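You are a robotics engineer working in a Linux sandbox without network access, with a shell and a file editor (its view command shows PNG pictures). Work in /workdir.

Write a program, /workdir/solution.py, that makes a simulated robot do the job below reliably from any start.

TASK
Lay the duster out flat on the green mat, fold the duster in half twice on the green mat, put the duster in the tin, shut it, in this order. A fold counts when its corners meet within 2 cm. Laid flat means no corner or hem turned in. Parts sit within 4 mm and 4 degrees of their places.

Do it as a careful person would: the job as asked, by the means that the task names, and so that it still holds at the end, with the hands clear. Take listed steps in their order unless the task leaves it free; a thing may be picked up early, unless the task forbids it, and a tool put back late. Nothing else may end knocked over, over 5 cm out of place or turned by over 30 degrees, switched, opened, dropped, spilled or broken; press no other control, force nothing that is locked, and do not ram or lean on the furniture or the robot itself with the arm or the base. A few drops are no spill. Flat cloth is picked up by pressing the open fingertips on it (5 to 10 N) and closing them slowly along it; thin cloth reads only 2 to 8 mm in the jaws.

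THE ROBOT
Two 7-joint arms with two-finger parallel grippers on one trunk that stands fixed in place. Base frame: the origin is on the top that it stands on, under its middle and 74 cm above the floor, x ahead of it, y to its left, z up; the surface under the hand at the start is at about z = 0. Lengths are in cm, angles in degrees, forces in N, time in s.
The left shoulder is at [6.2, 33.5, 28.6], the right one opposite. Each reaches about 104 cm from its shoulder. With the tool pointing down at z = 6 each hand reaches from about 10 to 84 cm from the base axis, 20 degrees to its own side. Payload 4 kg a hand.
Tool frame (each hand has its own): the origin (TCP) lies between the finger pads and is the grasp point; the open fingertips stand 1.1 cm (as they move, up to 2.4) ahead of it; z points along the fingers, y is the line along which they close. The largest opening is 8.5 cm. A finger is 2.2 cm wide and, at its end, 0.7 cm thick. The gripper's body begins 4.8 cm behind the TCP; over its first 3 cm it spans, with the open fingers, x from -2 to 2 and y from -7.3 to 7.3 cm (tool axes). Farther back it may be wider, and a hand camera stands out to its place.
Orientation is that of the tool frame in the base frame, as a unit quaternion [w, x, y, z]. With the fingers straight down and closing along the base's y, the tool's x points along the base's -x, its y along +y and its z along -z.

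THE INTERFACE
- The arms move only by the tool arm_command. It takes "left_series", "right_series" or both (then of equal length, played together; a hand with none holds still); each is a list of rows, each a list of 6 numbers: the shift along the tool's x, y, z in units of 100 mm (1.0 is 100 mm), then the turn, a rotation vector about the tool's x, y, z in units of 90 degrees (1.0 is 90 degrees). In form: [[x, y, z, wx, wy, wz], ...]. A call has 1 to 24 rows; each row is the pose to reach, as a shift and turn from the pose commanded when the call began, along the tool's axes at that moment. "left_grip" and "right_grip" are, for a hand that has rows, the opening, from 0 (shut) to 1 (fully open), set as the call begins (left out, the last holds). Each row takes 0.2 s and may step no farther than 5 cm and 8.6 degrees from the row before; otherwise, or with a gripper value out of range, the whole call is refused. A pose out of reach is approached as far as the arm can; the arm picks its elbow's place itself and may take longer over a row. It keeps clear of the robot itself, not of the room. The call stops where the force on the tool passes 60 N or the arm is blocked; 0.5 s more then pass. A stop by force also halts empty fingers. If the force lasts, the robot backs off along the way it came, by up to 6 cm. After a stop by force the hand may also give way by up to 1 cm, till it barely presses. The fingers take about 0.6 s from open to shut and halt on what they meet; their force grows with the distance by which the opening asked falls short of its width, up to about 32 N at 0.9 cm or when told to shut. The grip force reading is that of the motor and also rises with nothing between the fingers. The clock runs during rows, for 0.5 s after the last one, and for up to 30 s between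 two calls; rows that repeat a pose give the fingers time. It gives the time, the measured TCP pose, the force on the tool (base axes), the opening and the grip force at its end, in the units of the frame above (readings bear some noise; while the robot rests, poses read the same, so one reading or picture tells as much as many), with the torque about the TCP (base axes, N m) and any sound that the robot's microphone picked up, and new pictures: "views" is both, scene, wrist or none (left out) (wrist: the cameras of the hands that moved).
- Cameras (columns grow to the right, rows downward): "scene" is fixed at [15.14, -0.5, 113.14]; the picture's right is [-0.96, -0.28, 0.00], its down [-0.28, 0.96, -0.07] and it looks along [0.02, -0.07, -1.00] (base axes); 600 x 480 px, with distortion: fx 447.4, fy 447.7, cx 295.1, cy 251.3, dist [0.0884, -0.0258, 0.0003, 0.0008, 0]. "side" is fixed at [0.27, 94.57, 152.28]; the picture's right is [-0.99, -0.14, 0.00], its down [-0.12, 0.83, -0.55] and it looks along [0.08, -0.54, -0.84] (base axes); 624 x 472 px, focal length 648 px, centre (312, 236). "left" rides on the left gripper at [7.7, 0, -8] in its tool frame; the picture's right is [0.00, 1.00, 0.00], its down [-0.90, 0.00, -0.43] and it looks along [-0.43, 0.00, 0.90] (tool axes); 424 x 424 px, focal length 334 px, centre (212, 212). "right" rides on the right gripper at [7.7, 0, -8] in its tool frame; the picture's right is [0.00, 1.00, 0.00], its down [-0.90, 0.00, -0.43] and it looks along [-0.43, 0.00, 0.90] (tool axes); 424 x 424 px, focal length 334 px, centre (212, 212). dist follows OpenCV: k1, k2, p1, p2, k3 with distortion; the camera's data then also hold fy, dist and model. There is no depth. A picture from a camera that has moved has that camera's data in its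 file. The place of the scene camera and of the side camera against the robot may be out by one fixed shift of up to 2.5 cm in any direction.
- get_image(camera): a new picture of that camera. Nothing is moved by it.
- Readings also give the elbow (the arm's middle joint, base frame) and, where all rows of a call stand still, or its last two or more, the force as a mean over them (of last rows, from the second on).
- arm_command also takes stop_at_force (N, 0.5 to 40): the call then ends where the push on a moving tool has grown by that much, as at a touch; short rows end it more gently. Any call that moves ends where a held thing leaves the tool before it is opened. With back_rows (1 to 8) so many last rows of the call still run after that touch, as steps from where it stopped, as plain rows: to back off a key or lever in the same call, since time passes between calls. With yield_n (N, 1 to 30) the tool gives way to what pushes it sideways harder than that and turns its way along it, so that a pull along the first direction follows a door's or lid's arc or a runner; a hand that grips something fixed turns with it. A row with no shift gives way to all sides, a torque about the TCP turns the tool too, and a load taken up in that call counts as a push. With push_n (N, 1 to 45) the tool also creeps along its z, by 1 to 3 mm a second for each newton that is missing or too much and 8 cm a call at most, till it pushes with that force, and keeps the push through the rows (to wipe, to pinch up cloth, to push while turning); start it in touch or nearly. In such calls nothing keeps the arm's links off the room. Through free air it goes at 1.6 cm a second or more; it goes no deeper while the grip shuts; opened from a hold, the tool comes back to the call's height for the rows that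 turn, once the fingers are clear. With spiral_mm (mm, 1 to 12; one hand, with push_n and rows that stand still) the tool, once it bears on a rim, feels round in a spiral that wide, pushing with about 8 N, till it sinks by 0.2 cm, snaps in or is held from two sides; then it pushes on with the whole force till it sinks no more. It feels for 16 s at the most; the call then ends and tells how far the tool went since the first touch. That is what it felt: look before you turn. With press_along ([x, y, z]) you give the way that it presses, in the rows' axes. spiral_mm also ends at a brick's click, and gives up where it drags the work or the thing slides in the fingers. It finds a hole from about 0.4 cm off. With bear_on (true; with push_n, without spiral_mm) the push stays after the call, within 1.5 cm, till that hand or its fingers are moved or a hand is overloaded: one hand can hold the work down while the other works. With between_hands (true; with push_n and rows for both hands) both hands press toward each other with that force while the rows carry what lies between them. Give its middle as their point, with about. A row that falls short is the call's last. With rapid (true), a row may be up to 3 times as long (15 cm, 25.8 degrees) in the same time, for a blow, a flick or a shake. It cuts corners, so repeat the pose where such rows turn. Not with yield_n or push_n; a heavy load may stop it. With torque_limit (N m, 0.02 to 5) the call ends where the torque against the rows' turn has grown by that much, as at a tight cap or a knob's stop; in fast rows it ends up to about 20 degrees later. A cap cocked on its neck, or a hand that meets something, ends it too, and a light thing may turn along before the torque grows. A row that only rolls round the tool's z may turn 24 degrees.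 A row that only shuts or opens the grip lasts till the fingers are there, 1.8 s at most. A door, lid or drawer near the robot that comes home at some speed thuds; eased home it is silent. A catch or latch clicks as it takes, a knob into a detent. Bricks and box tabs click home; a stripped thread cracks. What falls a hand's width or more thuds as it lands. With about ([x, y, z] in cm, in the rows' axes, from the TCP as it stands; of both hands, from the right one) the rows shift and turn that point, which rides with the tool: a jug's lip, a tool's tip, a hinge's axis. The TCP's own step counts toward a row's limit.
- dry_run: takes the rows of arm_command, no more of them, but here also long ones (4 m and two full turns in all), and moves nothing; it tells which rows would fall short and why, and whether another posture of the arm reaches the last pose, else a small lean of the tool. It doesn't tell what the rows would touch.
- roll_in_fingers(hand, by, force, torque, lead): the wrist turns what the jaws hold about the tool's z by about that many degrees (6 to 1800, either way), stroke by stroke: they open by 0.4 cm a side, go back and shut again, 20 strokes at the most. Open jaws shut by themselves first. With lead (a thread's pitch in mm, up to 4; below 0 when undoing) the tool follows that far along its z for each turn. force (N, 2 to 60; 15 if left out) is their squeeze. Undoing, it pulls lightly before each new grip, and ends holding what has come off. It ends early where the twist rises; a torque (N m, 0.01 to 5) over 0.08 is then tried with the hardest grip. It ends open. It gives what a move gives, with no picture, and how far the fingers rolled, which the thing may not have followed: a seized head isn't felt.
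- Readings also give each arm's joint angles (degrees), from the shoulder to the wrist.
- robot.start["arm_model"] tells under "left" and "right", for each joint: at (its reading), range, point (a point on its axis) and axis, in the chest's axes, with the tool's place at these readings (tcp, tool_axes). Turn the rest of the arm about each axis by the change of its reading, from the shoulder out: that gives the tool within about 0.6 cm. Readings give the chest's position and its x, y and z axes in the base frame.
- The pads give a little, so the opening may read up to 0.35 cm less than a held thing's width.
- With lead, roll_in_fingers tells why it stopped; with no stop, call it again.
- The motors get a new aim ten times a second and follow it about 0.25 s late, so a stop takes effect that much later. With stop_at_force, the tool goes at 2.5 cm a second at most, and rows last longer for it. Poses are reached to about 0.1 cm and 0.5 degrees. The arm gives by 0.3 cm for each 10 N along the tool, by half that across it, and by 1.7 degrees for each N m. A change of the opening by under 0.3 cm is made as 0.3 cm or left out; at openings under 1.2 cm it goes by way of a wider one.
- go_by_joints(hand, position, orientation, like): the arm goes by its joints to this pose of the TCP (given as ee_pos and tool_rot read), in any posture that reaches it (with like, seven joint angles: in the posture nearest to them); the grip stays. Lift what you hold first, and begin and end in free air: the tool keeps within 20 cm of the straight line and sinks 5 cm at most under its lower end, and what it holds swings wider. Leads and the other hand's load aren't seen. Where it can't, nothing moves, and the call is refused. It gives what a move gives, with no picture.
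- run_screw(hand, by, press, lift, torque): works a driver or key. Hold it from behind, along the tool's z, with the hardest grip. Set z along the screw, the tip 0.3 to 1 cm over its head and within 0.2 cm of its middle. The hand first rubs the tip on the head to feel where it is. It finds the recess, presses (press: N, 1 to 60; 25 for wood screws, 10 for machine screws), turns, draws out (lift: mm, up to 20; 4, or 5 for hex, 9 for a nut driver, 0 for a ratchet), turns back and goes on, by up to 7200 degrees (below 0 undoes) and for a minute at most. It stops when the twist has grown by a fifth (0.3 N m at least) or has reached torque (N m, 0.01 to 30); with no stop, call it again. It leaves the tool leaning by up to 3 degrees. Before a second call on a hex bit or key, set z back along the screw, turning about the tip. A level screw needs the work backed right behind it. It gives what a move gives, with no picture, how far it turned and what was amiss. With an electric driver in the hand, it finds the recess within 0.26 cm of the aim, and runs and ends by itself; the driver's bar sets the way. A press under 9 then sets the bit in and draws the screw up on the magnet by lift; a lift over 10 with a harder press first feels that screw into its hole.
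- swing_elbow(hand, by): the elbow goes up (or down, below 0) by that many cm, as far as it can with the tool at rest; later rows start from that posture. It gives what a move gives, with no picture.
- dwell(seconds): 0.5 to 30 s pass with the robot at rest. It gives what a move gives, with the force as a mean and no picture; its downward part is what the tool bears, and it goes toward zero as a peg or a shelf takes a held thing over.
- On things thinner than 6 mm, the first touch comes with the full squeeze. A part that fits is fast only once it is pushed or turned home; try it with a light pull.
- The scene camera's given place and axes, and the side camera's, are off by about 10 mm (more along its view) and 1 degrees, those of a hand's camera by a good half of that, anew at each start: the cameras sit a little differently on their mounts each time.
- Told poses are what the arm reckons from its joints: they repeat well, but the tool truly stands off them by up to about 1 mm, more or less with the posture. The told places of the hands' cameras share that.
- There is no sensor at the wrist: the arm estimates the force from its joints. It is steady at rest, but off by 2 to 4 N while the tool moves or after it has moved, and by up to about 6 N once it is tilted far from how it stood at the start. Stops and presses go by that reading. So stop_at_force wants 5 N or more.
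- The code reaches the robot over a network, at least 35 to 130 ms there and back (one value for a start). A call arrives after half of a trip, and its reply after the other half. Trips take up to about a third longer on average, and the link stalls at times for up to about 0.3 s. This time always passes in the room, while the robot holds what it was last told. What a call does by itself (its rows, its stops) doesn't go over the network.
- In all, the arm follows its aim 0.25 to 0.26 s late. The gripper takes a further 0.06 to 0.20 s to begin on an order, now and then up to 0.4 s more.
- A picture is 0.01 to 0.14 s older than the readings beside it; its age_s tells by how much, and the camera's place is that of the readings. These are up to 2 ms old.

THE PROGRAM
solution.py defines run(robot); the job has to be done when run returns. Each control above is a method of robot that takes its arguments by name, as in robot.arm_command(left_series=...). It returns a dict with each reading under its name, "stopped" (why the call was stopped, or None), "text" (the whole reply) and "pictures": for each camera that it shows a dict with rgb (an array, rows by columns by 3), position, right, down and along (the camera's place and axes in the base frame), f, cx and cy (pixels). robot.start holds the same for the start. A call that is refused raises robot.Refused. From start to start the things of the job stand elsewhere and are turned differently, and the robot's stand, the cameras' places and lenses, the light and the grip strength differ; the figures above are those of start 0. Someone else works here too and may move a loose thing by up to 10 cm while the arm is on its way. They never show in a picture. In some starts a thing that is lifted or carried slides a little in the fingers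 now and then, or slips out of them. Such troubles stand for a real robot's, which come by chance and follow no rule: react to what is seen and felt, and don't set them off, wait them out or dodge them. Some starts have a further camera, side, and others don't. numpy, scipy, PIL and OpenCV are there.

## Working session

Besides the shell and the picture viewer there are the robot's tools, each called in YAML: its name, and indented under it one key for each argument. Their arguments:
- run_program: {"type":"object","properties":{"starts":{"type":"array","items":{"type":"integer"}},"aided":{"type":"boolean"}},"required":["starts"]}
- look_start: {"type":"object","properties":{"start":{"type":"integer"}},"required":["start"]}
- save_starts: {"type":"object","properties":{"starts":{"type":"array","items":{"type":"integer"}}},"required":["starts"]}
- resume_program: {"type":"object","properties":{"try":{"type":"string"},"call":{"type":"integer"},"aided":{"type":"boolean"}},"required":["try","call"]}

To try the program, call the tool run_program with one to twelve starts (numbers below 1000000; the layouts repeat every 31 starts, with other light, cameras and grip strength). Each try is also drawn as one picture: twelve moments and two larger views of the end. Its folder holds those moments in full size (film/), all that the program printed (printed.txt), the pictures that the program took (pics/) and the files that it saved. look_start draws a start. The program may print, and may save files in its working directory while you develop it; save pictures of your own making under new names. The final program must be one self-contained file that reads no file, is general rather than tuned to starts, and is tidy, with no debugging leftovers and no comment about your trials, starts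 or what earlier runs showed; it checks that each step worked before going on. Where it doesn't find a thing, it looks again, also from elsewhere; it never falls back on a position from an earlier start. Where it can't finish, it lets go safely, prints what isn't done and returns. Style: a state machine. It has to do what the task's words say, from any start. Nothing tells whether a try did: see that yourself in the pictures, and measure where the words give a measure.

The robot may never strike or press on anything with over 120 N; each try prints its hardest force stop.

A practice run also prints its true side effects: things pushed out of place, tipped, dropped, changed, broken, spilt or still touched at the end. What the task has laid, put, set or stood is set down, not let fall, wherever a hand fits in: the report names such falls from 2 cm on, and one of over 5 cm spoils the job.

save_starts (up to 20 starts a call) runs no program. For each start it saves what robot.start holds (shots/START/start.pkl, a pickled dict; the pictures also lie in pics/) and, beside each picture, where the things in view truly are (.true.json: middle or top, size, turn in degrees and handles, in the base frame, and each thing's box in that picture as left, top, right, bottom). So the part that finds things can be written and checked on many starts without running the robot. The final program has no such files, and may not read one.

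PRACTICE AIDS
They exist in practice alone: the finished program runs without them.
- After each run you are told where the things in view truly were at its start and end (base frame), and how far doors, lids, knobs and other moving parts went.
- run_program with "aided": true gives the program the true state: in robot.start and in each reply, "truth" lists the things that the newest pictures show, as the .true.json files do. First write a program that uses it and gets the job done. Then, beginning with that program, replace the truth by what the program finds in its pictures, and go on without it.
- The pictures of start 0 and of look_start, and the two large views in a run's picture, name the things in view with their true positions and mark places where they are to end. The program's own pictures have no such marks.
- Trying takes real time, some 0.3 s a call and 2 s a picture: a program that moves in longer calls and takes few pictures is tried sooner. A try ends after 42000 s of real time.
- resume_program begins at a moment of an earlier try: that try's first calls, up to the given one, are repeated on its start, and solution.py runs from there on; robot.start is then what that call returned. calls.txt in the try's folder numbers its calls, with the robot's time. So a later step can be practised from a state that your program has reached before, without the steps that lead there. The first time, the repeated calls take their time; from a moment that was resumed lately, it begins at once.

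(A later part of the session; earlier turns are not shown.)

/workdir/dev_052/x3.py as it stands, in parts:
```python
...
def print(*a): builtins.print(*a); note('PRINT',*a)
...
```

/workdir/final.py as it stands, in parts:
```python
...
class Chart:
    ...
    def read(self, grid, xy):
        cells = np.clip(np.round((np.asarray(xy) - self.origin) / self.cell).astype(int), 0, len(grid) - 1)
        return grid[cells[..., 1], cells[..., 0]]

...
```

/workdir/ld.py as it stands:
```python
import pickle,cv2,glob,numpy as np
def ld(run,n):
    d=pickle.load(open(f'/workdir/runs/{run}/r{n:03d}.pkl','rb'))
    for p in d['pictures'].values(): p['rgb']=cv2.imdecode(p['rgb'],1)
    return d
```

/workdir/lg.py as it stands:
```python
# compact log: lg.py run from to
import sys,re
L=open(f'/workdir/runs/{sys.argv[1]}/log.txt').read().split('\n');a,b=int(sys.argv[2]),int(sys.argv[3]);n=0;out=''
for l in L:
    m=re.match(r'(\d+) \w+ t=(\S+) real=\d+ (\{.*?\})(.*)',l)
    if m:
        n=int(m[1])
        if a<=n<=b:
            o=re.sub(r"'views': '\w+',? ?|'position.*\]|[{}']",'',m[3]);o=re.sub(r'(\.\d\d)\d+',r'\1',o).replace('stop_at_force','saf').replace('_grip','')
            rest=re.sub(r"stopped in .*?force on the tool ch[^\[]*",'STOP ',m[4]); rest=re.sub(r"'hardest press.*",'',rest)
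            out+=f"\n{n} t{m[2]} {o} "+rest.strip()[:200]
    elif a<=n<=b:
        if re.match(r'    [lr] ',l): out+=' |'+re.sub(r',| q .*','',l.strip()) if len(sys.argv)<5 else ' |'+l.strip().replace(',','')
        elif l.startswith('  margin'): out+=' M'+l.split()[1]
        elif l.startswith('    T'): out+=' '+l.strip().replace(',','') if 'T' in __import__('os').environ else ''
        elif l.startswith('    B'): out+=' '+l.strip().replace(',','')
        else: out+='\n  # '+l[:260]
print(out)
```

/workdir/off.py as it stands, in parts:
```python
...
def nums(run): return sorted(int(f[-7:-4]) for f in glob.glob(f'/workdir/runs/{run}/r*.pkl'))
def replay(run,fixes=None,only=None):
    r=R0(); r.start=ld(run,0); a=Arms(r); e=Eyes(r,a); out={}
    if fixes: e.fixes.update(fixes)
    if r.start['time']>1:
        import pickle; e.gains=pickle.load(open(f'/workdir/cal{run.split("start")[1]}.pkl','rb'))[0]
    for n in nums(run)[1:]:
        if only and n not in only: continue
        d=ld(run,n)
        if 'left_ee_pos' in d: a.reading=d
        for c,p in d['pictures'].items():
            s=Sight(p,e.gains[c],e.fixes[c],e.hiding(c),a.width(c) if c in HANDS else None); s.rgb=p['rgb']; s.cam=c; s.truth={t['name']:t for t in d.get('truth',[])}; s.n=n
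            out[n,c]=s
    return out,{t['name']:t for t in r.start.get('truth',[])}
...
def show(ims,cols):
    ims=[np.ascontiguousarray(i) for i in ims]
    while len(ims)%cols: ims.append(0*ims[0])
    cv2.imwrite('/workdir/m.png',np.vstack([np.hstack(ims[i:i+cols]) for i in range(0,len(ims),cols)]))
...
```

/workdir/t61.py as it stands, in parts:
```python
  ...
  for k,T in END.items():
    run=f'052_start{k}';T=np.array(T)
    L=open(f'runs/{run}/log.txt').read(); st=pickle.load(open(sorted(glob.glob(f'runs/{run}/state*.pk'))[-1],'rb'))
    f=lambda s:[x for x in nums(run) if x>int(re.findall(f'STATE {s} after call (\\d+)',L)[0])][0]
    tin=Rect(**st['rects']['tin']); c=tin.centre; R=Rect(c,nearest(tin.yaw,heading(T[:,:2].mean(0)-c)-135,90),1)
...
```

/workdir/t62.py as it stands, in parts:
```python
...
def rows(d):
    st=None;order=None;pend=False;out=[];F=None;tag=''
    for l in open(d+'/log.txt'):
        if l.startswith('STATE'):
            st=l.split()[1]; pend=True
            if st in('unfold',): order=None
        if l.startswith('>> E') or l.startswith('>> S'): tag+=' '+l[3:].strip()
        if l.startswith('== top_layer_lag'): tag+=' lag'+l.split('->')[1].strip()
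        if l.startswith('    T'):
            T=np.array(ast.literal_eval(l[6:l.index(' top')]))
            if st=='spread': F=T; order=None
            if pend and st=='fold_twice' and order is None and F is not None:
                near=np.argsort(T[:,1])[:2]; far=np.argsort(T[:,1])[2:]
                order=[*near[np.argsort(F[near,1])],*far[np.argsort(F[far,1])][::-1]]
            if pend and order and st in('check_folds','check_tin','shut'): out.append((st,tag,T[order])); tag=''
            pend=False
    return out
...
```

```bash
cd /workdir; for f in st4 st5 st6 st7 st8 st9 s10 s11 s12 s13 s14; do echo "### $f"; grep -v '^$' dev/$f.py | cut -c1-190 | head -34; done | head -330
```

```text
### st4
STARTS=[int(s) for s in '8 26 13 3 0 6 7 9 10 12 14 18'.split()]
def idx(): return STARTS.index(startno()) if startno() in STARTS else startno()%12
LIMIT.update(t=700,real=4300)
_take_packet=take_packet
def take_packet(hands,outline,packet):
    global AT_PACKET,SCOOP_BACK,SCOOP_IN
    k=idx()%3; note('>> S%d'%k)
    if k<2:
        w=[5.2,6.2][k]; AT_PACKET=AT_PACKET._replace(opening=w,depth=w/2-.9); return _take_packet(hands,outline,packet)
    keep=SCOOP_BACK,SCOOP_IN; SCOOP_BACK,SCOOP_IN=1.6,.33
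    try: hands.scoop(outline,outline.rim_toward(packet.centre,packet.yaw)+.3*unit(packet.yaw-90),packet.yaw+180,[6.0,7.0][idx()//3%2])
    finally: SCOOP_BACK,SCOOP_IN=keep
    note('== pinch -> scooped'); return SCOOP_DEPTH
_p2=Arms.play
def play2(self,rows,*a,**k):
    if LIMIT.get('look') and VIEWS and not a and 'views' not in k and list(rows)==['right'] and rows['right'][-1][2]<8 and 'push_n' not in k and LIMIT['look']>1: k['views']='wrist'
    return _p2(self,rows,*a,**k)
Arms.play=play2
def looking(name):
    f=getattr(Job,name)
    def g(self):
        LIMIT['look']=2
        try: return f(self)
        finally: LIMIT['look']=0
    setattr(Job,name,g)
looking('fold_twice'); looking('stow')
def start_over(self): print('START OVER'); raise Enough
Job.start_over=start_over
if os.environ.get('V')=='2':
    def run(robot):
        job=begin(robot); job.find_things(); job.make_room(); job.scene.duster=np.array([24,15.]); job.fold_twice(); job.scene.duster=np.array([24,22.])
        job.robot._r.poly=Rect((24.7,22),0,14.2).corners(); job.put_back(); job.stow()
### st5
STARTS=[int(s) for s in '6 13 26 9 0 18 8 7 12 3 10 14'.split()]
def idx(): return STARTS.index(startno()) if startno() in STARTS else startno()%12
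LIMIT.update(t=800,real=4000)
_begin=begin
def begin(robot):
    global FLIP_ASIDE,AT_CREASE
    FLIP_ASIDE=[10.,9.][idx()//2%2]; AT_CREASE=AT_CREASE._replace(layers=[.25,.21,.25][idx()%3]); return _begin(robot)
_take_packet=take_packet
def take_packet(hands,outline,packet):
    global RAISE_PATH,AT_CREASE
    k=idx()%2*2; note('>> S%d'%k)
    if k<2: return _take_packet(hands,outline,packet)
    keep=RAISE_PATH,AT_CREASE; RAISE_PATH=((2.2, 2.6, 2.5, 8), (2.9, 2.8, 4.5, 17), (3.8, 3.3, 6.5, 23)); AT_CREASE=AT_CREASE._replace(layers=.45)
    try: hands.scoop(outline,packet.facing(packet.yaw+180),8.)
    finally: RAISE_PATH,AT_CREASE=keep
    note('== pinch -> scooped',hands.arms.width('right')); return SCOOP_DEPTH
watch(None,'straighten_strip',True)
_p2=Arms.play
def play2(self,rows,*a,**k):
    if LIMIT.get('look') and VIEWS and not a and 'views' not in k and list(rows)==['right'] and rows['right'][-1][2]<8 and 'push_n' not in k and LIMIT['look']>1: k['views']='wrist'
    return _p2(self,rows,*a,**k)
Arms.play=play2
def looking(name):
    f=getattr(Job,name)
    def g(self):
        LIMIT['look']=2; note('>> V aside',FLIP_ASIDE,'layers',AT_CREASE.layers)
        try: return f(self)
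        finally: LIMIT['look']=0
    setattr(Job,name,g)
looking('fold_twice'); looking('stow')
_so=Job.start_over
def start_over(self):
    print('START OVER')
    if self.arms.reading['time']>430: raise Enough
### st6
STARTS=[int(s) for s in '125 126 128 129 135 139 140 141 143 144 145 146'.split()]
def idx(): return STARTS.index(startno()) if startno() in STARTS else startno()%12
LIMIT.update(t=950,real=4600)
_begin=begin
def begin(robot):
    global AT_PACKET
    AT_PACKET=AT_PACKET._replace(opening=[5.2,6.2][idx()%2]); return _begin(robot)
_take_packet=take_packet
def take_packet(hands,outline,packet):
    note('>> S%d'%(idx()%2)); return _take_packet(hands,outline,packet)
watch(None,'straighten_strip',True)
def looking(name):
    f=getattr(Job,name)
    def g(self):
        LIMIT['look']=1; note('>> V aside',FLIP_ASIDE,'layers',DRAPE_SKEW)
        try: return f(self)
        finally: LIMIT['look']=0
    setattr(Job,name,g)
looking('fold_twice'); looking('stow')
_so=Job.start_over
def start_over(self):
    print('START OVER'); return _so(self)
Job.start_over=start_over
### st7
STARTS=[int(s) for s in '125 126 128 129 135 139 140 141 143 144 145 146'.split()]
def idx(): return STARTS.index(startno()) if startno() in STARTS else startno()%12
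LIMIT.update(t=900,real=3700)
_begin=begin
def begin(robot):
    global AT_PACKET,AT_CREASE,RAISE_ASIDE,RAISE_PATH,LOWER_PATH
    AT_PACKET=AT_PACKET._replace(opening=[5.2,6.2][idx()%2])
    v=idx()%3
    if v==1:
        AT_CREASE=AT_CREASE._replace(depth=.8,opening=3.2); RAISE_ASIDE=1.3
        RAISE_PATH=((2.3,1.4,2.5,.3),(2.8,1.7,4.1,.65),(3.5,2.2,5.5,1)); LOWER_PATH=((2.8,1.8,4.4,1),(2.3,1.4,2.6,1))
    if v==2:
        RAISE_ASIDE=.3
        RAISE_PATH=((2.8,.6,2.5,.3),(3.2,1.2,4.3,.65),(3.7,1.8,6.,1)); LOWER_PATH=((3.2,1.2,4.6,1),(2.7,.6,2.6,1))
    return _begin(robot)
_take_packet=take_packet
def take_packet(hands,outline,packet):
    note('>> S%d'%(idx()%2)); return _take_packet(hands,outline,packet)
watch(None,'straighten_strip',True)
_p2=Arms.play
def play2(self,rows,*a,**k):
    if LIMIT.get('look')==2 and VIEWS and not a and 'views' not in k and list(rows)==['right'] and rows['right'][-1][2]<8 and 'push_n' not in k: k['views']='wrist'
    return _p2(self,rows,*a,**k)
Arms.play=play2
def looking(name,level):
    f=getattr(Job,name)
    def g(self):
        LIMIT['look']=level; note('>> V aside',RAISE_ASIDE,'layers',AT_CREASE.opening)
        try: return f(self)
        finally: LIMIT['look']=0
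    setattr(Job,name,g)
looking('fold_twice',2); looking('stow',1)
_so=Job.start_over
def start_over(self):
### st8
STARTS=[int(s) for s in '125 126 128 129 135 139 140 141 143 144 145 146'.split()]
def idx(): return STARTS.index(startno()) if startno() in STARTS else startno()%12
LIMIT.update(t=900,real=3900)
_begin=begin
def begin(robot):
    global FLIP_ASIDE,FLIP_PATH
    v=idx()%3
    if v==1: FLIP_ASIDE=10.
    if v==2: FLIP_PATH=[(a,b,c,0) for a,b,c,d in FLIP_PATH]
    return _begin(robot)
watch(None,'straighten_strip',True)
_mv=Arms.move
def mv(self,routes,*a,**k):
    if VIEWS and k.get('turn')==5 and k.get('step')==1.5 and len(routes.get('right',()))==6 and LIMIT.get('look') and np.ndim(routes['right'])==2:
        R=routes['right']; return all([_mv(self,{'right':R[i:j]},*a,**k,views='both') for i,j in((0,2),(2,3),(3,4),(4,6))])
    return _mv(self,routes,*a,**k)
Arms.move=mv
def looking(name,level):
    f=getattr(Job,name)
    def g(self):
        LIMIT['look']=level; note('>> V aside',FLIP_ASIDE,'layers',FLIP_PATH[2][3])
        try: return f(self)
        finally: LIMIT['look']=0
    setattr(Job,name,g)
looking('fold_twice',2)
def start_over(self):
    print('START OVER'); raise Enough
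Job.start_over=start_over
PV=[(.5,3.4),(1.1,4.6),(1.6,5.4),(1.9,6.2)]
def trial(self):
    hands,arms,scene,hand=self.hands,self.arms,self.scene,'right'; scene.park('left')
    for k in range(4):
        if _tm.time()-self.robot.t0>LIMIT['real']: break
        note('>> P begin'); outline=scene.find_duster(); packet=outline.fit((FOLDED,FOLDED)).facing(scene.mat.yaw-90)
### st9
STARTS=[int(s) for s in '155 157 158 160 161 162 163 165 167 169 173 181'.split()]
def idx(): return STARTS.index(startno()) if startno() in STARTS else startno()%12
LIMIT.update(t=900,real=3700)
_begin=begin
def begin(robot):
    global AT_PACKET,FLIP_ASIDE
    AT_PACKET=AT_PACKET._replace(push=[10.,15.][idx()//2%2])
    FLIP_ASIDE=[8.0,9.0][idx()%2]
    return _begin(robot)
_take_packet=take_packet
def take_packet(hands,outline,packet):
    note('>> S%d'%(idx()//2%2)); return _take_packet(hands,outline,packet)
watch(None,'straighten_strip',True)
_p2=Arms.play
def play2(self,rows,*a,**k):
    if LIMIT.get('look')==2 and VIEWS and not a and 'views' not in k and list(rows)==['right'] and rows['right'][-1][2]<8 and 'push_n' not in k: k['views']='wrist'
    return _p2(self,rows,*a,**k)
Arms.play=play2
def looking(name,level):
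    f=getattr(Job,name)
    def g(self):
        LIMIT['look']=level; note('>> V aside',FLIP_ASIDE,'layers',FLIP_SHORT)
        try: return f(self)
        finally: LIMIT['look']=0
    setattr(Job,name,g)
looking('fold_twice',2); looking('stow',1)
_so=Job.start_over
def start_over(self):
    print('START OVER')
    if self.arms.reading['time']>450: raise Enough
    return _so(self)
Job.start_over=start_over
if os.environ.get('V')=='2':
    def run(robot):
### s10
STARTS=[int(s) for s in '155 157 158 160 161 162 163 165 167 169 173 181'.split()]
def idx(): return STARTS.index(startno()) if startno() in STARTS else startno()%12
LIMIT.update(t=900,real=3900)
watch(None,'straighten_strip',True); watch(Spreader,'rub_out',True)
_p2=Arms.play
def play2(self,rows,*a,**k):
    if LIMIT.get('look')==2 and VIEWS and not a and 'views' not in k and list(rows)==['right'] and rows['right'][-1][2]<8 and 'push_n' not in k: k['views']='wrist'
    return _p2(self,rows,*a,**k)
Arms.play=play2
PV=[Pinch(1.0,4.0,12.,90,0.,.6),Pinch(1.5,5.0,12.,90,0.,.6)]
DIAG_PATH=((24,26,0),(23.5,20,0),(16,17.5,0),(10,14.5,0),(5.5,10.6,-3),(2.2,6.4,-8),(.3,3.2,-14),(0,1.6,-16))
def corner_up(hands,outline,packet,pinch):
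    arms,hand=hands.arms,'right'; hands.scene.park('left'); out=packet.yaw+45
    hands.take_layers(hand,None,out+180,pinch,outline); note('>> P held',pinch.opening,arms.width(hand))
    p=arms.where(hand); grip=nearest(90,p[3]-out,180)
    hands.carry({hand:[pose(p[:2]-back*unit(out),z,p[3])+[0,0,0,0,*(share*p[4:])] for back,z,share in((1,5,.7),(3,11,.3),(7,17,0),(9,24,0))]})
    return out,grip,min(10.7-pinch.depth-pinch.opening/2,6.5)
def put(hands,way):
    arms,hand=hands.arms,'right'
    arms.move({hand:[arms.where(hand)+pose(1.0*unit(way),.3,0)]*3},grip={hand:arms.width(hand)+2.4}); hands.lift(hand)
def trial(self):
    hands,arms,scene,hand=self.hands,self.arms,self.scene,'right'
    note('>> P begin'); outline=scene.find_duster(); packet=outline.fit((FOLDED,FOLDED)).facing(scene.mat.yaw-90)
    if _tm.time()-self.robot.t0>2900: return 'put_back'
    way,grip,last=corner_up(hands,outline,packet,PV[idx()%2])
    way=nearest(-45,way); c=np.array([22.,17.]); end=c+last*unit(way)
    route=[pose(end-b*unit(way),z,way+grip,l,way) for b,z,l in DIAG_PATH[2:]]
    hands.carry({hand:[route[0]+pose(-1.5*unit(way),4,0)]+route},step=1.4,stop_at_force=12); put(hands,way); scene.duster=c
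    if os.environ.get('V'): self.robot._r.poly=Rect(c,0,14.2).corners()
    return 'put_back'
def stow(self):
    def route(way):
        end=tin.centre+last*unit(way)
        return [pose(end-before*unit(way),z,way+grip,lean,way) for before,z,lean in DIAG_PATH]
### s11
VARIANT={186:'A',187:'A',192:'A',201:'A',217:'C',218:'C',223:'C',208:'C',248:'B',249:'B',254:'B',239:'B'}
LIMIT.update(t=900,real=3500)
_untuck=Spreader.untuck; DONE=[]
def untuck(self,outline):
    v=VARIANT.get(startno(),os.environ.get('U','C')); note('>> untuck',v,len(DONE)); DONE.append(1)
    spot=outline.inset(self.scene.mat.yaw+55,3.3); inward=heading(outline.centre-spot)
    if v=='A' and len(DONE)==1:
        self.tug(outline,Tip(spot-3*unit(inward),inward,0),5*unit(inward),depth=2.4); return
    if v=='B':
        mat=self.scene.mat; tip=Tip(spot-3*unit(inward),inward,0)
        hand,p,_=self.hands.nearer_hand(tip,ON_TOP,[(mat.at(*DRAG_PATH[-1][0]),nearest(mat.yaw-97-tip.inward,0))],'left')
        self.scene.park(OTHER[hand]); self.hands.take(hand,p,tip,ON_TOP,outline)
        start=self.arms.where(hand); route,place,facing=[start+UP*4],start[:2],inward
        for spot,z in DRAG_PATH[1:]:
            spot=mat.at(*spot); facing=nearest(heading(place-spot),facing); yaw=start[3]+facing-inward
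            route.append(pose(spot,9,yaw+roll_excess(hand,spot,yaw))); place=spot
        self.hands.carry({hand:route+[route[-1]+pose(b*unit(facing),z,0) for b,z in((2,-2.6),(5,-5.6),(7.5,-7.8))]})
        self.arms.hold([hand],2,grip={hand:3.0}); self.hands.lift(hand); self.scene.duster=mat.at(11,0); JOB.drags+=1; return
    _untuck(self,outline)
Spreader.untuck=untuck
_begin=begin
def begin(robot):
    global JOB
    JOB=_begin(robot); return JOB
_take_packet=take_packet
def take_packet(hands,outline,packet):
    note('>> S0'); return _take_packet(hands,outline,packet)
watch(None,'straighten_strip',True); watch(Spreader,'rub_out',True)
_p2=Arms.play
def play2(self,rows,*a,**k):
    if LIMIT.get('look')==2 and VIEWS and not a and 'views' not in k and list(rows)==['right'] and rows['right'][-1][2]<8 and 'push_n' not in k: k['views']='wrist'
    return _p2(self,rows,*a,**k)
Arms.play=play2
def looking(name,level):
### s12
LIMIT.update(t=900,real=3700)
PUSH={319:10,323:13,333:10,334:13,335:10,337:13,338:10,339:13,340:10,314:13,321:10,326:13}
_take_packet=take_packet
def take_packet(hands,outline,packet):
    global AT_PACKET
    AT_PACKET=AT_PACKET._replace(push=PUSH.get(startno(),10)+0.); note('>> S0'); return _take_packet(hands,outline,packet)
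watch(None,'straighten_strip',True); watch(Spreader,'rub_out',True); watch(Job,'start_over',True)
_p2=Arms.play
def play2(self,rows,*a,**k):
    if LIMIT.get('look')==2 and VIEWS and not a and 'views' not in k and list(rows)==['right'] and rows['right'][-1][2]<8 and 'push_n' not in k: k['views']='wrist'
    if LIMIT.get('look')==1 and VIEWS and not a and 'views' not in k and 'push_n' in k and 'grip' in k: k['views']='wrist'
    return _p2(self,rows,*a,**k)
Arms.play=play2
def looking(name,level):
    f=getattr(Job,name)
    def g(self):
        LIMIT['look']=level; note('>> V aside',9.0,'layers',FLIP_SHORT)
        try: return f(self)
        finally: LIMIT['look']=0
    setattr(Job,name,g)
looking('fold_twice',2); looking('stow',1)
if os.environ.get('V')=='2':
    def run(robot):
        job=begin(robot); job.find_things(); job.make_room(); job.scene.duster=np.array([24,15.]); job.fold_twice(); job.scene.duster=np.array([24,22.])
        job.robot._r.poly=Rect((24.7,22),0,14.2).corners(); job.put_back(); job.stow()
if os.environ.get('V')=='3':
    def run(robot):
        job=begin(robot); job.find_things(); job.make_room(); job.robot._r.poly=Rect((20,15),10,27.8).corners(); job.robot._r.own=[0,1,2,3]; job.scene.duster=np.array([20,15.]); o=job.scene.
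### s13
LIMIT.update(t=1100,real=4800)
PUSH={341:10,342:13,343:10,347:13,356:10,363:13,364:10,368:13,344:10,348:13,350:10,353:13}
_take_packet=take_packet
def take_packet(hands,outline,packet):
    global AT_PACKET
    AT_PACKET=AT_PACKET._replace(push=PUSH.get(startno(),10)+0.); note('>> S0'); return _take_packet(hands,outline,packet)
watch(None,'straighten_strip',True); watch(Spreader,'rub_out',True); watch(Job,'start_over',True)
_p2=Arms.play
def play2(self,rows,*a,**k):
    if LIMIT.get('look')==2 and VIEWS and not a and 'views' not in k and list(rows)==['right'] and rows['right'][-1][2]<8 and 'push_n' not in k: k['views']='wrist'
    if LIMIT.get('look')==1 and VIEWS and not a and 'views' not in k and 'push_n' in k and 'grip' in k: k['views']='wrist'
    return _p2(self,rows,*a,**k)
Arms.play=play2
def looking(name,level):
    f=getattr(Job,name)
    def g(self):
        LIMIT['look']=level; note('>> V aside',9.0,'layers',FLIP_SHORT)
        try: return f(self)
        finally: LIMIT['look']=0
    setattr(Job,name,g)
looking('fold_twice',2); looking('stow',1)
if os.environ.get('V')=='2':
    def run(robot):
        job=begin(robot); job.find_things(); job.make_room(); job.scene.duster=np.array([24,15.]); job.fold_twice(); job.scene.duster=np.array([24,22.])
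        job.robot._r.poly=Rect((24.7,22),0,14.2).corners(); job.put_back(); job.stow()
if os.environ.get('V')=='3':
    def run(robot):
        job=begin(robot); job.find_things(); job.make_room(); job.robot._r.poly=Rect((20,15),10,27.8).corners(); job.robot._r.own=[0,1,2,3]; job.scene.duster=np.array([20,15.]); o=job.scene.
### s14
LIMIT.update(t=1100,real=4500)
LEDGE={}
_take_packet=take_packet
def take_packet(hands,outline,packet):
```

```bash
cd /workdir; python3 lg.py 052_start1028 212 236 | cut -c1-150 | grep -v "^  # ==" ; cat > t63.py <<'E'
from off import *
ims=[]
for k in sys.argv[2:]:
    run=k if '_' in k else f'052_start{k}'; L=open(f'runs/{run}/log.txt').read(); a,b=(int(re.findall(f'STATE {s} after call (\\d+)',L)[0]) for s in('stow','check_tin'))
    ns=[n for n in nums(run) if a+12<n<=b]; row=[]
    for n in ns:
        p=ld(run,n)['pictures']; im=cv2.resize(p['right']['rgb'][:,:,::-1],(int(sys.argv[1]),)*2); im=np.clip(im*(220/np.percentile(im,97)),0,255).astype(np.uint8); cv2.putText(im,f'{k} {n}',(4,14),0,.5,(0,0,255)); row.append(im)
    row=(row+[0*row[0]]*8)[:8]; ims+=row
show(ims,8)
E
python3 t63.py 245 1028 1043 1042 1048 1047 1053
```

```text
212 t439.9 right: 1.0  |r [23.28 16.71 37.91] F [0.9 -0.4 1.2] w 8.52 0.1
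213 t440.7   |r [23.28 16.7 37.9] F [0.5 -0.4 0.9] w 8.52 0.1
214 t443.8 right: 0.67  |r [19.6 16.17 13.74] F [-0.7 0.0 1.5] w 5.71 0.0
215 t444.5   |r [19.59 16.13 13.81] F [0.5 0.0 1.3] w 5.71 0.0
216 t446.3 right: 0.67  |r [24.6 16.11 3.8] F [-0.1 -0.7 0.8] w 5.71 0.1
217 t447.9 saf: 5 STOP |r [24.65 16.11 2.4] F [-0.4 0.4 2.9] w 5.71 0.2
218 t448.8 push_n: 22.8  |r [24.68 16.12 2.29] F [-1.9 -4.5 19.5] M [-1.0 0.39 -0.26] w 5.93 6.5
219 t449.9 right: np.float64(0.58), push_n: 22.8  |r [24.69 16.01 2.38] F [-2.2 -12.2 23.1] M [-1.04 0.29 -0.02] w 5.33 9.7
220 t451.6 right: np.float64(0.50), push_n: 22.8  |r [24.68 15.94 2.47] F [-1.5 -18.1 22.9] M [-1.13 0.39 -0.07] w 4.63 11.5
221 t452.7 right: np.float64(0.41), push_n: 22.8  |r [24.74 16.68 2.57] F [-1.4 -16.3 21.5] M [-0.48 0.24 -0.32] w 3.84 9.0
222 t453.9 right: np.float64(0.33), push_n: 22.8  |r [24.8 17.11 2.65] F [0.8 -14.4 22.3] M [-0.53 0.39 -0.16] w 3.07 7.5
223 t455.0 right: np.float64(0.24), push_n: 22.8  |r [24.84 17.6 2.67] F [-1.7 -13.5 22.6] M [-0.26 0.05 -0.15] w 2.28 7.3
224 t456.6 right: np.float64(0.16), push_n: 22.8  |r [24.89 18.56 2.67] F [0.7 -4.7 21.2] M [-0.17 0.24 -0.17] w 1.51 2.7
225 t457.8 right: 0.05, push_n: 4.8  |r [24.89 18.62 2.8] F [2.3 -2.1 6.3] M [-0.01 0.3 0.03] w 0.6 5.0
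226 t458.9 right: 0.0, push_n: 3.8  |r [24.88 18.6 2.82] F [1.4 -0.8 3.8] M [-0.01 0.19 0.07] w 0.6 4.1
227 t459.7   |r [24.88 18.6 2.82] F [1.4 -0.8 3.8] w 0.6 4.2
228 t461.0   |r [24.86 18.57 3.18] F [0.0 -0.3 -1.2] w 0.31 33.7
229 t463.4   |r [24.93 21.75 21.34] F [0.3 0.8 0.4] w 0.31 33.4 M9.2
230 t466.8   |r [45.96 -4.68 21.11] F [0.9 1.3 -0.4] w 0.31 33.4
231 t467.6   |r [45.97 -4.64 21.13] F [0.9 1.4 -0.4] w 0.31 33.7
232 t469.7   |r [48.53 6.29 17.28] F [1.6 -0.1 0.8] w 0.31 33.9 M4.6
233 t479.8 saf: 12  |r [44.27 -10.97 3.84] F [1.5 0.0 1.4] w 0.31 33.6
234 t480.9 right: 0.31  |r [43.93 -12.18 4.07] F [1.6 1.7 -1.3] w 2.71 0.0
235 t482.3   |r [43.99 -12.17 14.1] F [1.1 0.2 0.8] w 2.71 0.1
  # STATE check_tin after call 235 t 482.3
236 t483.7 right: 1.0  |r [40.03 -7.33 26.87] F [0.6 -0.5 -2.4] w 8.52 0.1
```

View /workdir/m.png

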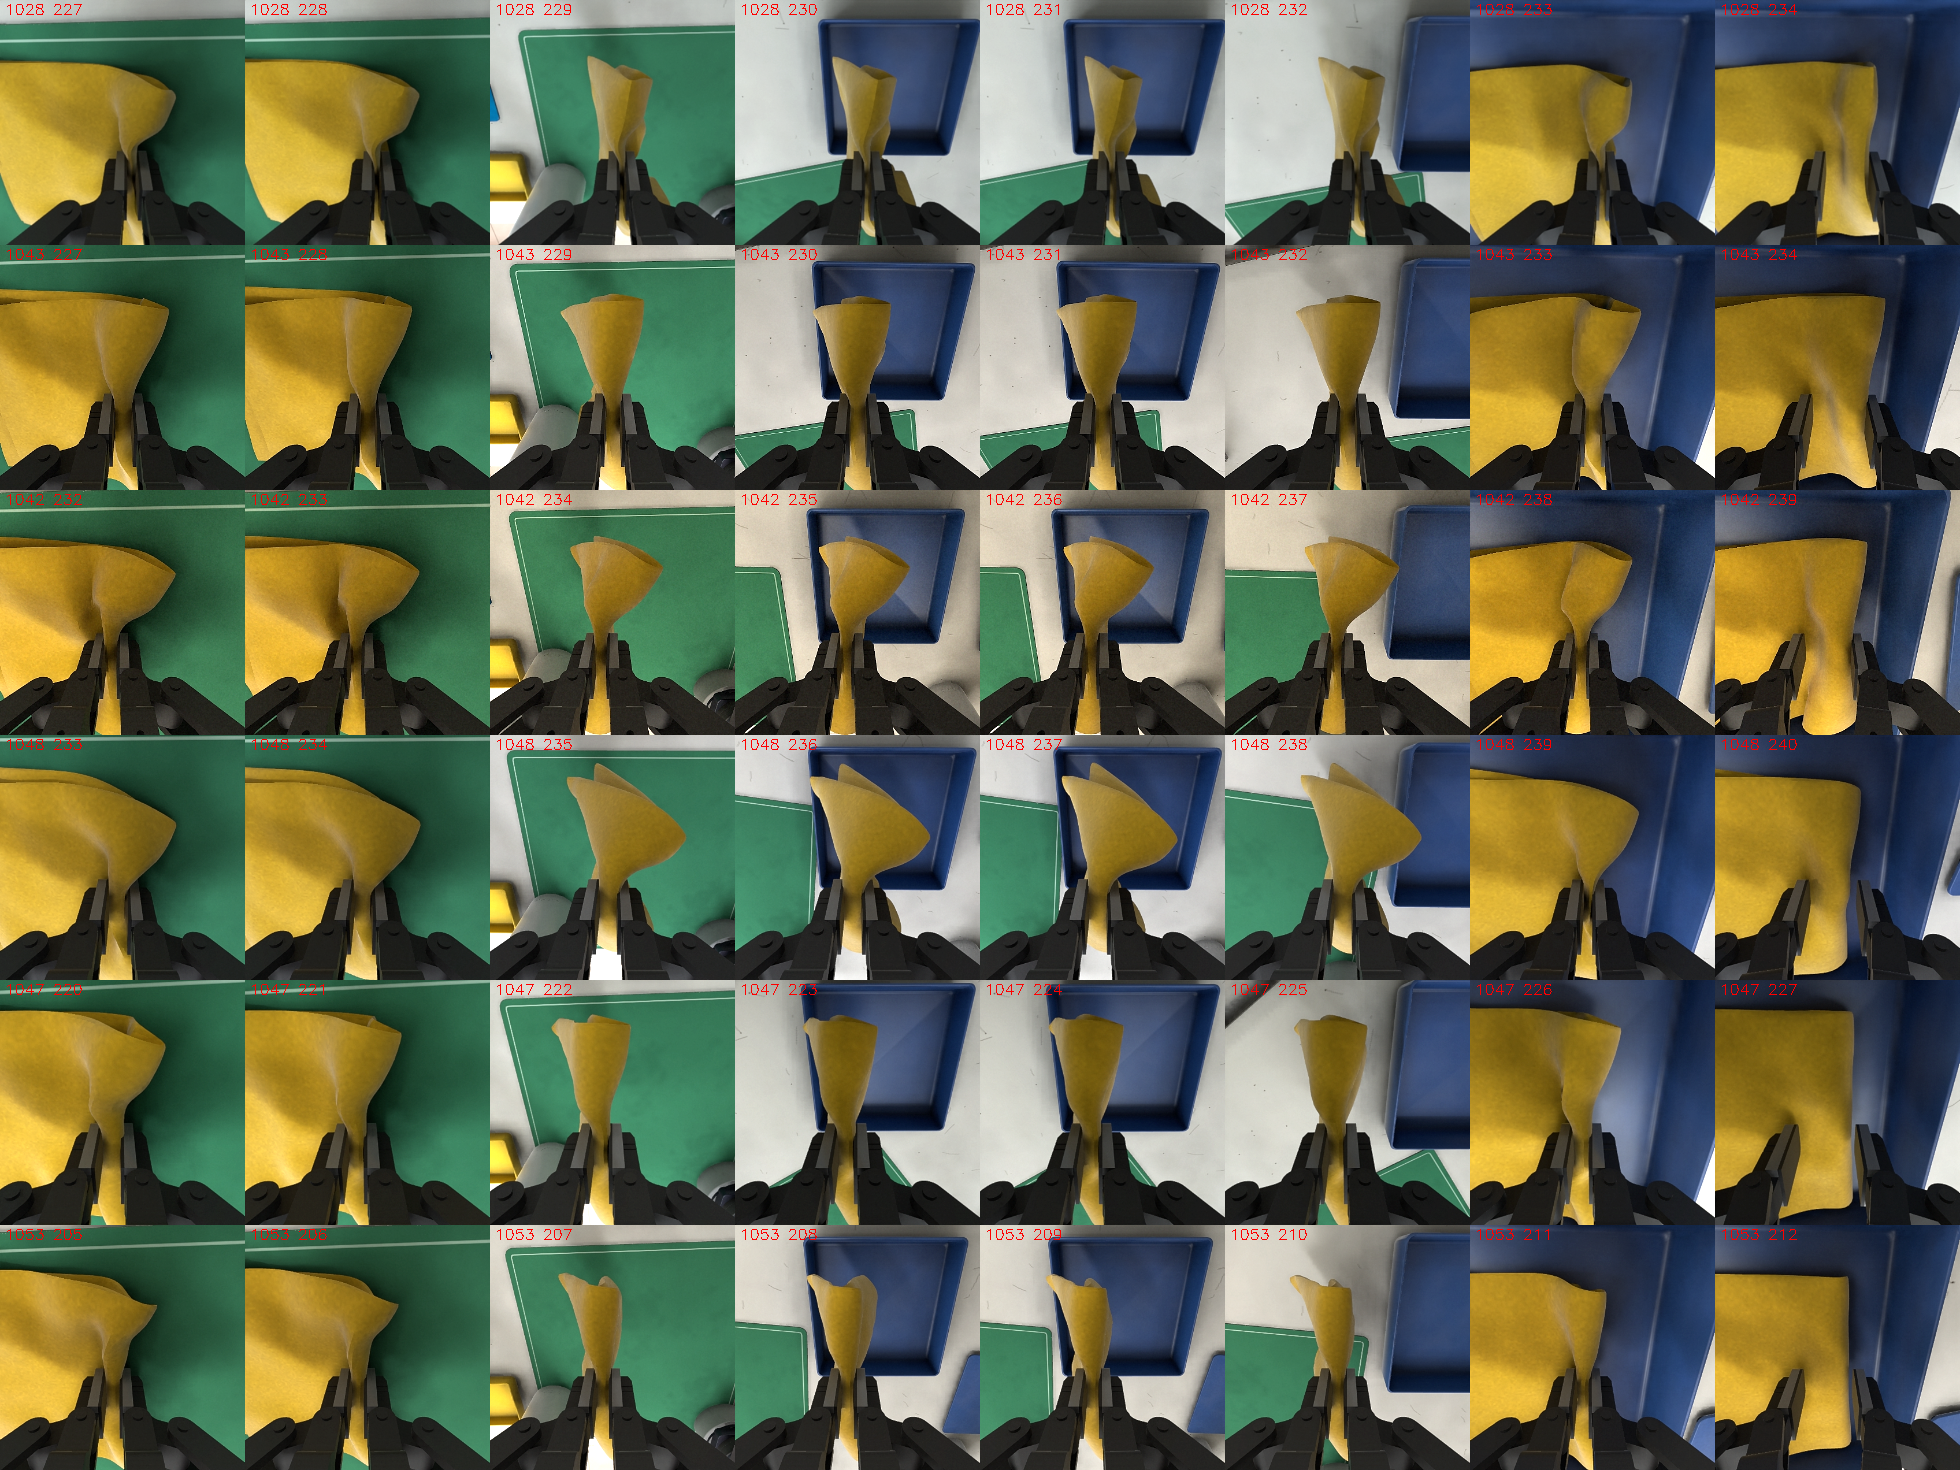

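```bash
cd /workdir; cat > t64.py <<'E'
import sys,glob,re,ast,numpy as np
np.set_printoptions(precision=1,suppress=True,floatmode='fixed',sign=' ',linewidth=200)
res={1023:'2.1 top-1.1 2nd+.3',1028:'2.9 rot',1033:'1.5 -1 -.2',1043:'2.1 -1.8 -.1',1048:'3.1 bottom',1053:'1.2',1027:'bad',1032:'1.85 -1.1 +.6',1037:'1.6',1042:'2.4 -2.1 -1',1047:'1.1',439:'1.4',462:'1.3',445:'1.8',442:'S0 1.7',458:'S0 1.1',438:'S1 5.8'}
for d in sorted(glob.glob('runs/052_start*'))+[f'runs/051_start{k}' for k in(439,462,445,442,458,438)]:
    st=None;seq=[];n=int(d[14:]);M0=None
    for l in open(d+'/log.txt'):
        if l.startswith('STATE'): st=l.split()[1]
        m=re.match(r'(\d+) \w+ t=',l)
        if m: push='push_n' in l
        if st=='stow' and l.startswith('    r [') and push:
            p=ast.literal_eval(l[6:l.index(']')+1]); w=float(l.split(' w ')[1].split()[0]); F=ast.literal_eval(l[l.index('F [')+2:].split(']')[0]+']'); M=ast.literal_eval(l[l.index('M [')+2:].split(']')[0]+']')
            seq.append((p[1]+w/2,F[1],M[0],p[2],p[0]))
        if st=='stow' and l.startswith('== pinch'): P=ast.literal_eval(re.match(r'== pinch \[\. right (\[.*?\])',l)[1]); break
        if st=='stow' and l.startswith('    r ['): W=float(l.split(' w ')[1].split()[0]); G=float(l.split(' w ')[1].split()[1])
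    if seq:
        s=np.array(seq)[:-1]; print(n,'w',W,G,res[n]); print('    in',s[1:,0]-s[0,0],'Fy',s[:,1].round().astype(int),'Mx',s[:,2],'z',(s[:,3]*100).round().astype(int))
E
python3 t64.py; sed -n '/def trial/,$p' dev/st8.py | cut -c1-220; cat dev/s14.py | cut -c1-200 | head -20
```

```text
1023 w 0.88 38.6 2.1 top-1.1 2nd+.3
    in [-0.3 -0.5 -0.4 -0.2 -0.1  0.0  0.1] Fy [ -6 -14 -18 -14 -12 -10 -15  -6] Mx [-0.5 -0.6 -0.2 -0.5 -0.1  0.1  0.6  0.5] z [ 225  238  248  259  266  267  269  281]
1027 w 0.48 44.0 bad
    in [-0.5 -0.5 -0.4 -0.1 -0.0  0.2 -0.2] Fy [ -4 -14 -13 -13  -7  -6  -4  -2] Mx [-0.5 -0.6 -0.7 -0.5 -0.3  0.1  0.1 -0.1] z [ 238  242  254  263  270  271  273  293]
1028 w 0.31 33.7 2.9 rot
    in [-0.4 -0.8 -0.5 -0.4 -0.3  0.2 -0.2] Fy [ -4 -12 -18 -16 -14 -14  -5  -2] Mx [-1.0 -1.0 -1.1 -0.5 -0.5 -0.3 -0.2 -0.0] z [ 229  238  247  257  265  267  267  280]
1032 w 0.92 37.7 1.85 -1.1 +.6
    in [-0.4 -0.7 -0.6 -0.4 -0.1 -0.1  0.0] Fy [ -4 -13 -16 -15 -11  -8  -9  -3] Mx [-0.8 -1.1 -0.7 -0.6 -0.9 -0.3 -0.1 -0.0] z [ 235  244  253  263  272  275  276  286]
1033 w 0.33 42.0 1.5 -1 -.2
    in [-0.5 -0.7 -0.5 -0.3 -0.1  0.1 -0.2] Fy [ -5 -13 -18 -14 -11  -8  -6  -3] Mx [-0.6 -1.0 -0.9 -0.7 -0.6 -0.2  0.0  0.0] z [ 237  246  253  264  271  274  275  289]
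1037 w 1.08 13.7 1.6
    in [-0.2 -0.6 -0.7 -0.5 -0.3 -0.1 -0.1] Fy [ -5  -9 -14 -16 -12 -11 -11  -2] Mx [-0.8 -1.3 -1.4 -1.2 -0.9 -0.9 -0.5 -0.3] z [ 214  238  242  253  264  267  268  278]
1042 w 0.71 18.8 2.4 -2.1 -1
    in [-0.4 -0.6 -0.5 -0.2 -0.1 -0.2 -0.2] Fy [ -5 -11 -17 -13 -11  -8 -11  -5] Mx [-0.8 -1.3 -0.9 -0.8 -0.4 -0.5 -0.2  0.1] z [ 234  244  253  265  272  276  279  288]
1043 w 0.84 23.2 2.1 -1.8 -.1
    in [-0.3 -0.6 -0.6 -0.6 -0.4 -0.2 -0.2] Fy [ -5 -11 -16 -16 -16 -12 -11  -7] Mx [-0.4 -0.7 -0.4 -0.3 -0.2  0.0  0.3  0.1] z [ 234  244  254  266  272  274  280  314]
1047 w 0.87 44.8 1.1
    in [-0.4 -0.8 -0.4 -0.2 -0.2  0.1  0.0] Fy [ -5 -13 -19 -12 -10  -9  -9  -3] Mx [-0.8 -1.2 -1.0 -0.9 -0.8 -0.7 -0.4 -0.3] z [ 234  242  252  265  271  271  273  283]
1048 w 1.0 14.3 3.1 bottom
    in [-0.4 -0.6 -0.7 -0.5 -0.5 -0.2 -0.1] Fy [ -5 -12 -17 -17 -15 -16 -13  -5] Mx [-0.7 -1.0 -0.8 -0.9 -0.7 -0.4 -0.2  0.1] z [ 230  242  253  260  267  271  272  285]
1053 w 0.8 42.5 1.2
    in [-0.6 -0.5 -0.4 -0.1 -0.2 -0.2 -0.1] Fy [ -4 -15 -16 -14 -10 -10 -13  -4] Mx [-0.8 -1.0 -0.4 -0.6 -0.2  0.0 -0.0 -0.1] z [ 237  244  257  265  272  275  276  285]
439 w 1.08 14.6 1.4
    in [-0.3 -0.7 -0.6 -0.5 -0.2 -0.1 -0.1] Fy [ -4 -12 -18 -15 -13  -9 -10  -3] Mx [-0.9 -1.1 -1.3 -0.8 -0.5 -0.5 -0.4 -0.1] z [ 229  238  243  261  269  271  272  283]
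462 w 0.92 35.6 1.3
    in [-0.3 -0.7 -0.6 -0.3 -0.0 -0.1 -0.1] Fy [ -4 -10 -17 -15 -11  -9 -10  -2] Mx [-0.8 -1.4 -1.1 -0.8 -0.5 -0.1  0.0 -0.2] z [ 229  242  249  262  269  271  274  285]
445 w 0.72 29.2 1.8
    in [-0.3 -0.5 -0.5 -0.4 -0.3 -0.1  0.1] Fy [ -7 -16 -20 -18 -14 -15 -12  -3] Mx [-0.4 -0.8 -0.8 -0.8 -0.6 -0.5 -0.1  0.4] z [ 231  241  252  264  271  273  277  315]
442 w 0.53 41.9 S0 1.7
    in [-0.4 -0.3 -0.5 -0.5 -0.4 -0.3 -0.1  0.0  0.2 -0.1] Fy [ -4 -14 -11 -13 -10 -11  -8  -7  -4  -3  -5] Mx [-0.4 -0.7 -0.4 -0.7 -0.4 -0.3 -0.2 -0.1  0.2  0.3  0.3] z [ 189  198  221  237  254  262  271  272  276  279  290]
458 w 0.91 28.2 S0 1.1
    in [-0.3 -0.5 -0.5 -0.5 -0.3  0.2 -0.1 -0.1  0.1 -0.0] Fy [ -4  -8 -12 -11 -11  -8   1  -4  -5  -2  -1] Mx [-0.6 -0.7 -0.7 -0.8 -0.5 -0.4 -0.1 -0.2  0.0  0.1 -0.1] z [ 170  191  210  230  241  254  262  268  271  275  284]
438 w 0.48 21.3 S1 5.8
    in [-0.2 -0.4 -0.4 -0.6 -0.4 -0.5 -0.2 -0.2 -0.3 -0.2] Fy [ -4  -8 -15 -14 -14 -11 -14  -8 -10 -10  -2] Mx [-0.8 -1.0 -1.1 -1.0 -0.7 -0.7 -0.6 -0.4 -0.3 -0.2 -0.1] z [ 162  192  201  223  242  253  263  269  272  281  303]
def trial(self):
    hands,arms,scene,hand=self.hands,self.arms,self.scene,'right'; scene.park('left')
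    for k in range(4):
        if _tm.time()-self.robot.t0>LIMIT['real']: break
        note('>> P begin'); outline=scene.find_duster(); packet=outline.fit((FOLDED,FOLDED)).facing(scene.mat.yaw-90)
        d,o=PV[(idx()+k*(1 if idx()//4%2 else 3))%4]; pinch=AT_PACKET._replace(depth=d,opening=o)
        hands.take_layers(hand,packet.centre,packet.yaw+180,pinch,outline); note('>> P held',round(d+o/2,1),arms.width(hand))
        last=min(FOLDED/2+.7-d-o/2,4.2); p=arms.where(hand); grip=nearest(90,p[3]-packet.yaw,180)
        hands.carry({hand:[pose(p[:2]-back*unit(packet.yaw),z,p[3])+[0,0,0,0,*(share*p[4:])] for back,z,share in((1,5,.7),(3,11,.3),(3,17,0))]},views='both' if VIEWS else 'none')
        way=nearest(-90,packet.yaw); c=np.array([23.,15.]); end=c+last*unit(way)
        route=[pose(end-b*unit(way),z,way+grip,l,way) for b,z,l in STOW_PATH[2:]]
        hands.carry({hand:[route[0]+2*UP]+route},step=1.4,stop_at_force=12)
        arms.move({hand:[arms.where(hand)+pose(1.2*unit(way),.3,0)]*3},grip={hand:arms.width(hand)+2.4}); hands.lift(hand); scene.duster=c
        if os.environ.get('V'): self.robot._r.poly=Rect(c,0,14.2).corners()
    note('>> P begin'); scene.find_duster(); raise Enough
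Job.check_folds=trial
if os.environ.get('V')=='2':
    def run(robot):
        job=begin(robot); job.find_things(); job.make_room(); job.scene.duster=np.array([24,15.]); job.fold_twice(); job.scene.duster=np.array([24,22.])
        job.robot._r.poly=Rect((24.7,22),0,14.2).corners(); guarded(job.check_folds)

LIMIT.update(t=1100,real=4500)
LEDGE={}
_take_packet=take_packet
def take_packet(hands,outline,packet):
    global AT_PACKET
    AT_PACKET=AT_PACKET._replace(ledge=LEDGE.get(startno(),0.5)); note('>> S',AT_PACKET.ledge); return _take_packet(hands,outline,packet)
watch(None,'straighten_strip',True); watch(Spreader,'rub_out',True); watch(Job,'start_over',True)
_p2=Arms.play
def play2(self,rows,*a,**k):
    if LIMIT.get('look')==2 and VIEWS and not a and 'views' not in k and list(rows)==['right'] and rows['right'][-1][2]<8 and 'push_n' not in k: k['views']='wrist'
    if LIMIT.get('look')==1 and VIEWS and not a and 'views' not in k and 'push_n' in k and 'grip' in k: k['views']='wrist'
    return _p2(self,rows,*a,**k)
Arms.play=play2
def looking(name,level):
    f=getattr(Job,name)
    def g(self):
        LIMIT['look']=level; note('>> V aside',FLIP_ASIDE,'layers',FLIP_SHORT)
        try: return f(self)
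        finally: LIMIT['look']=0
```

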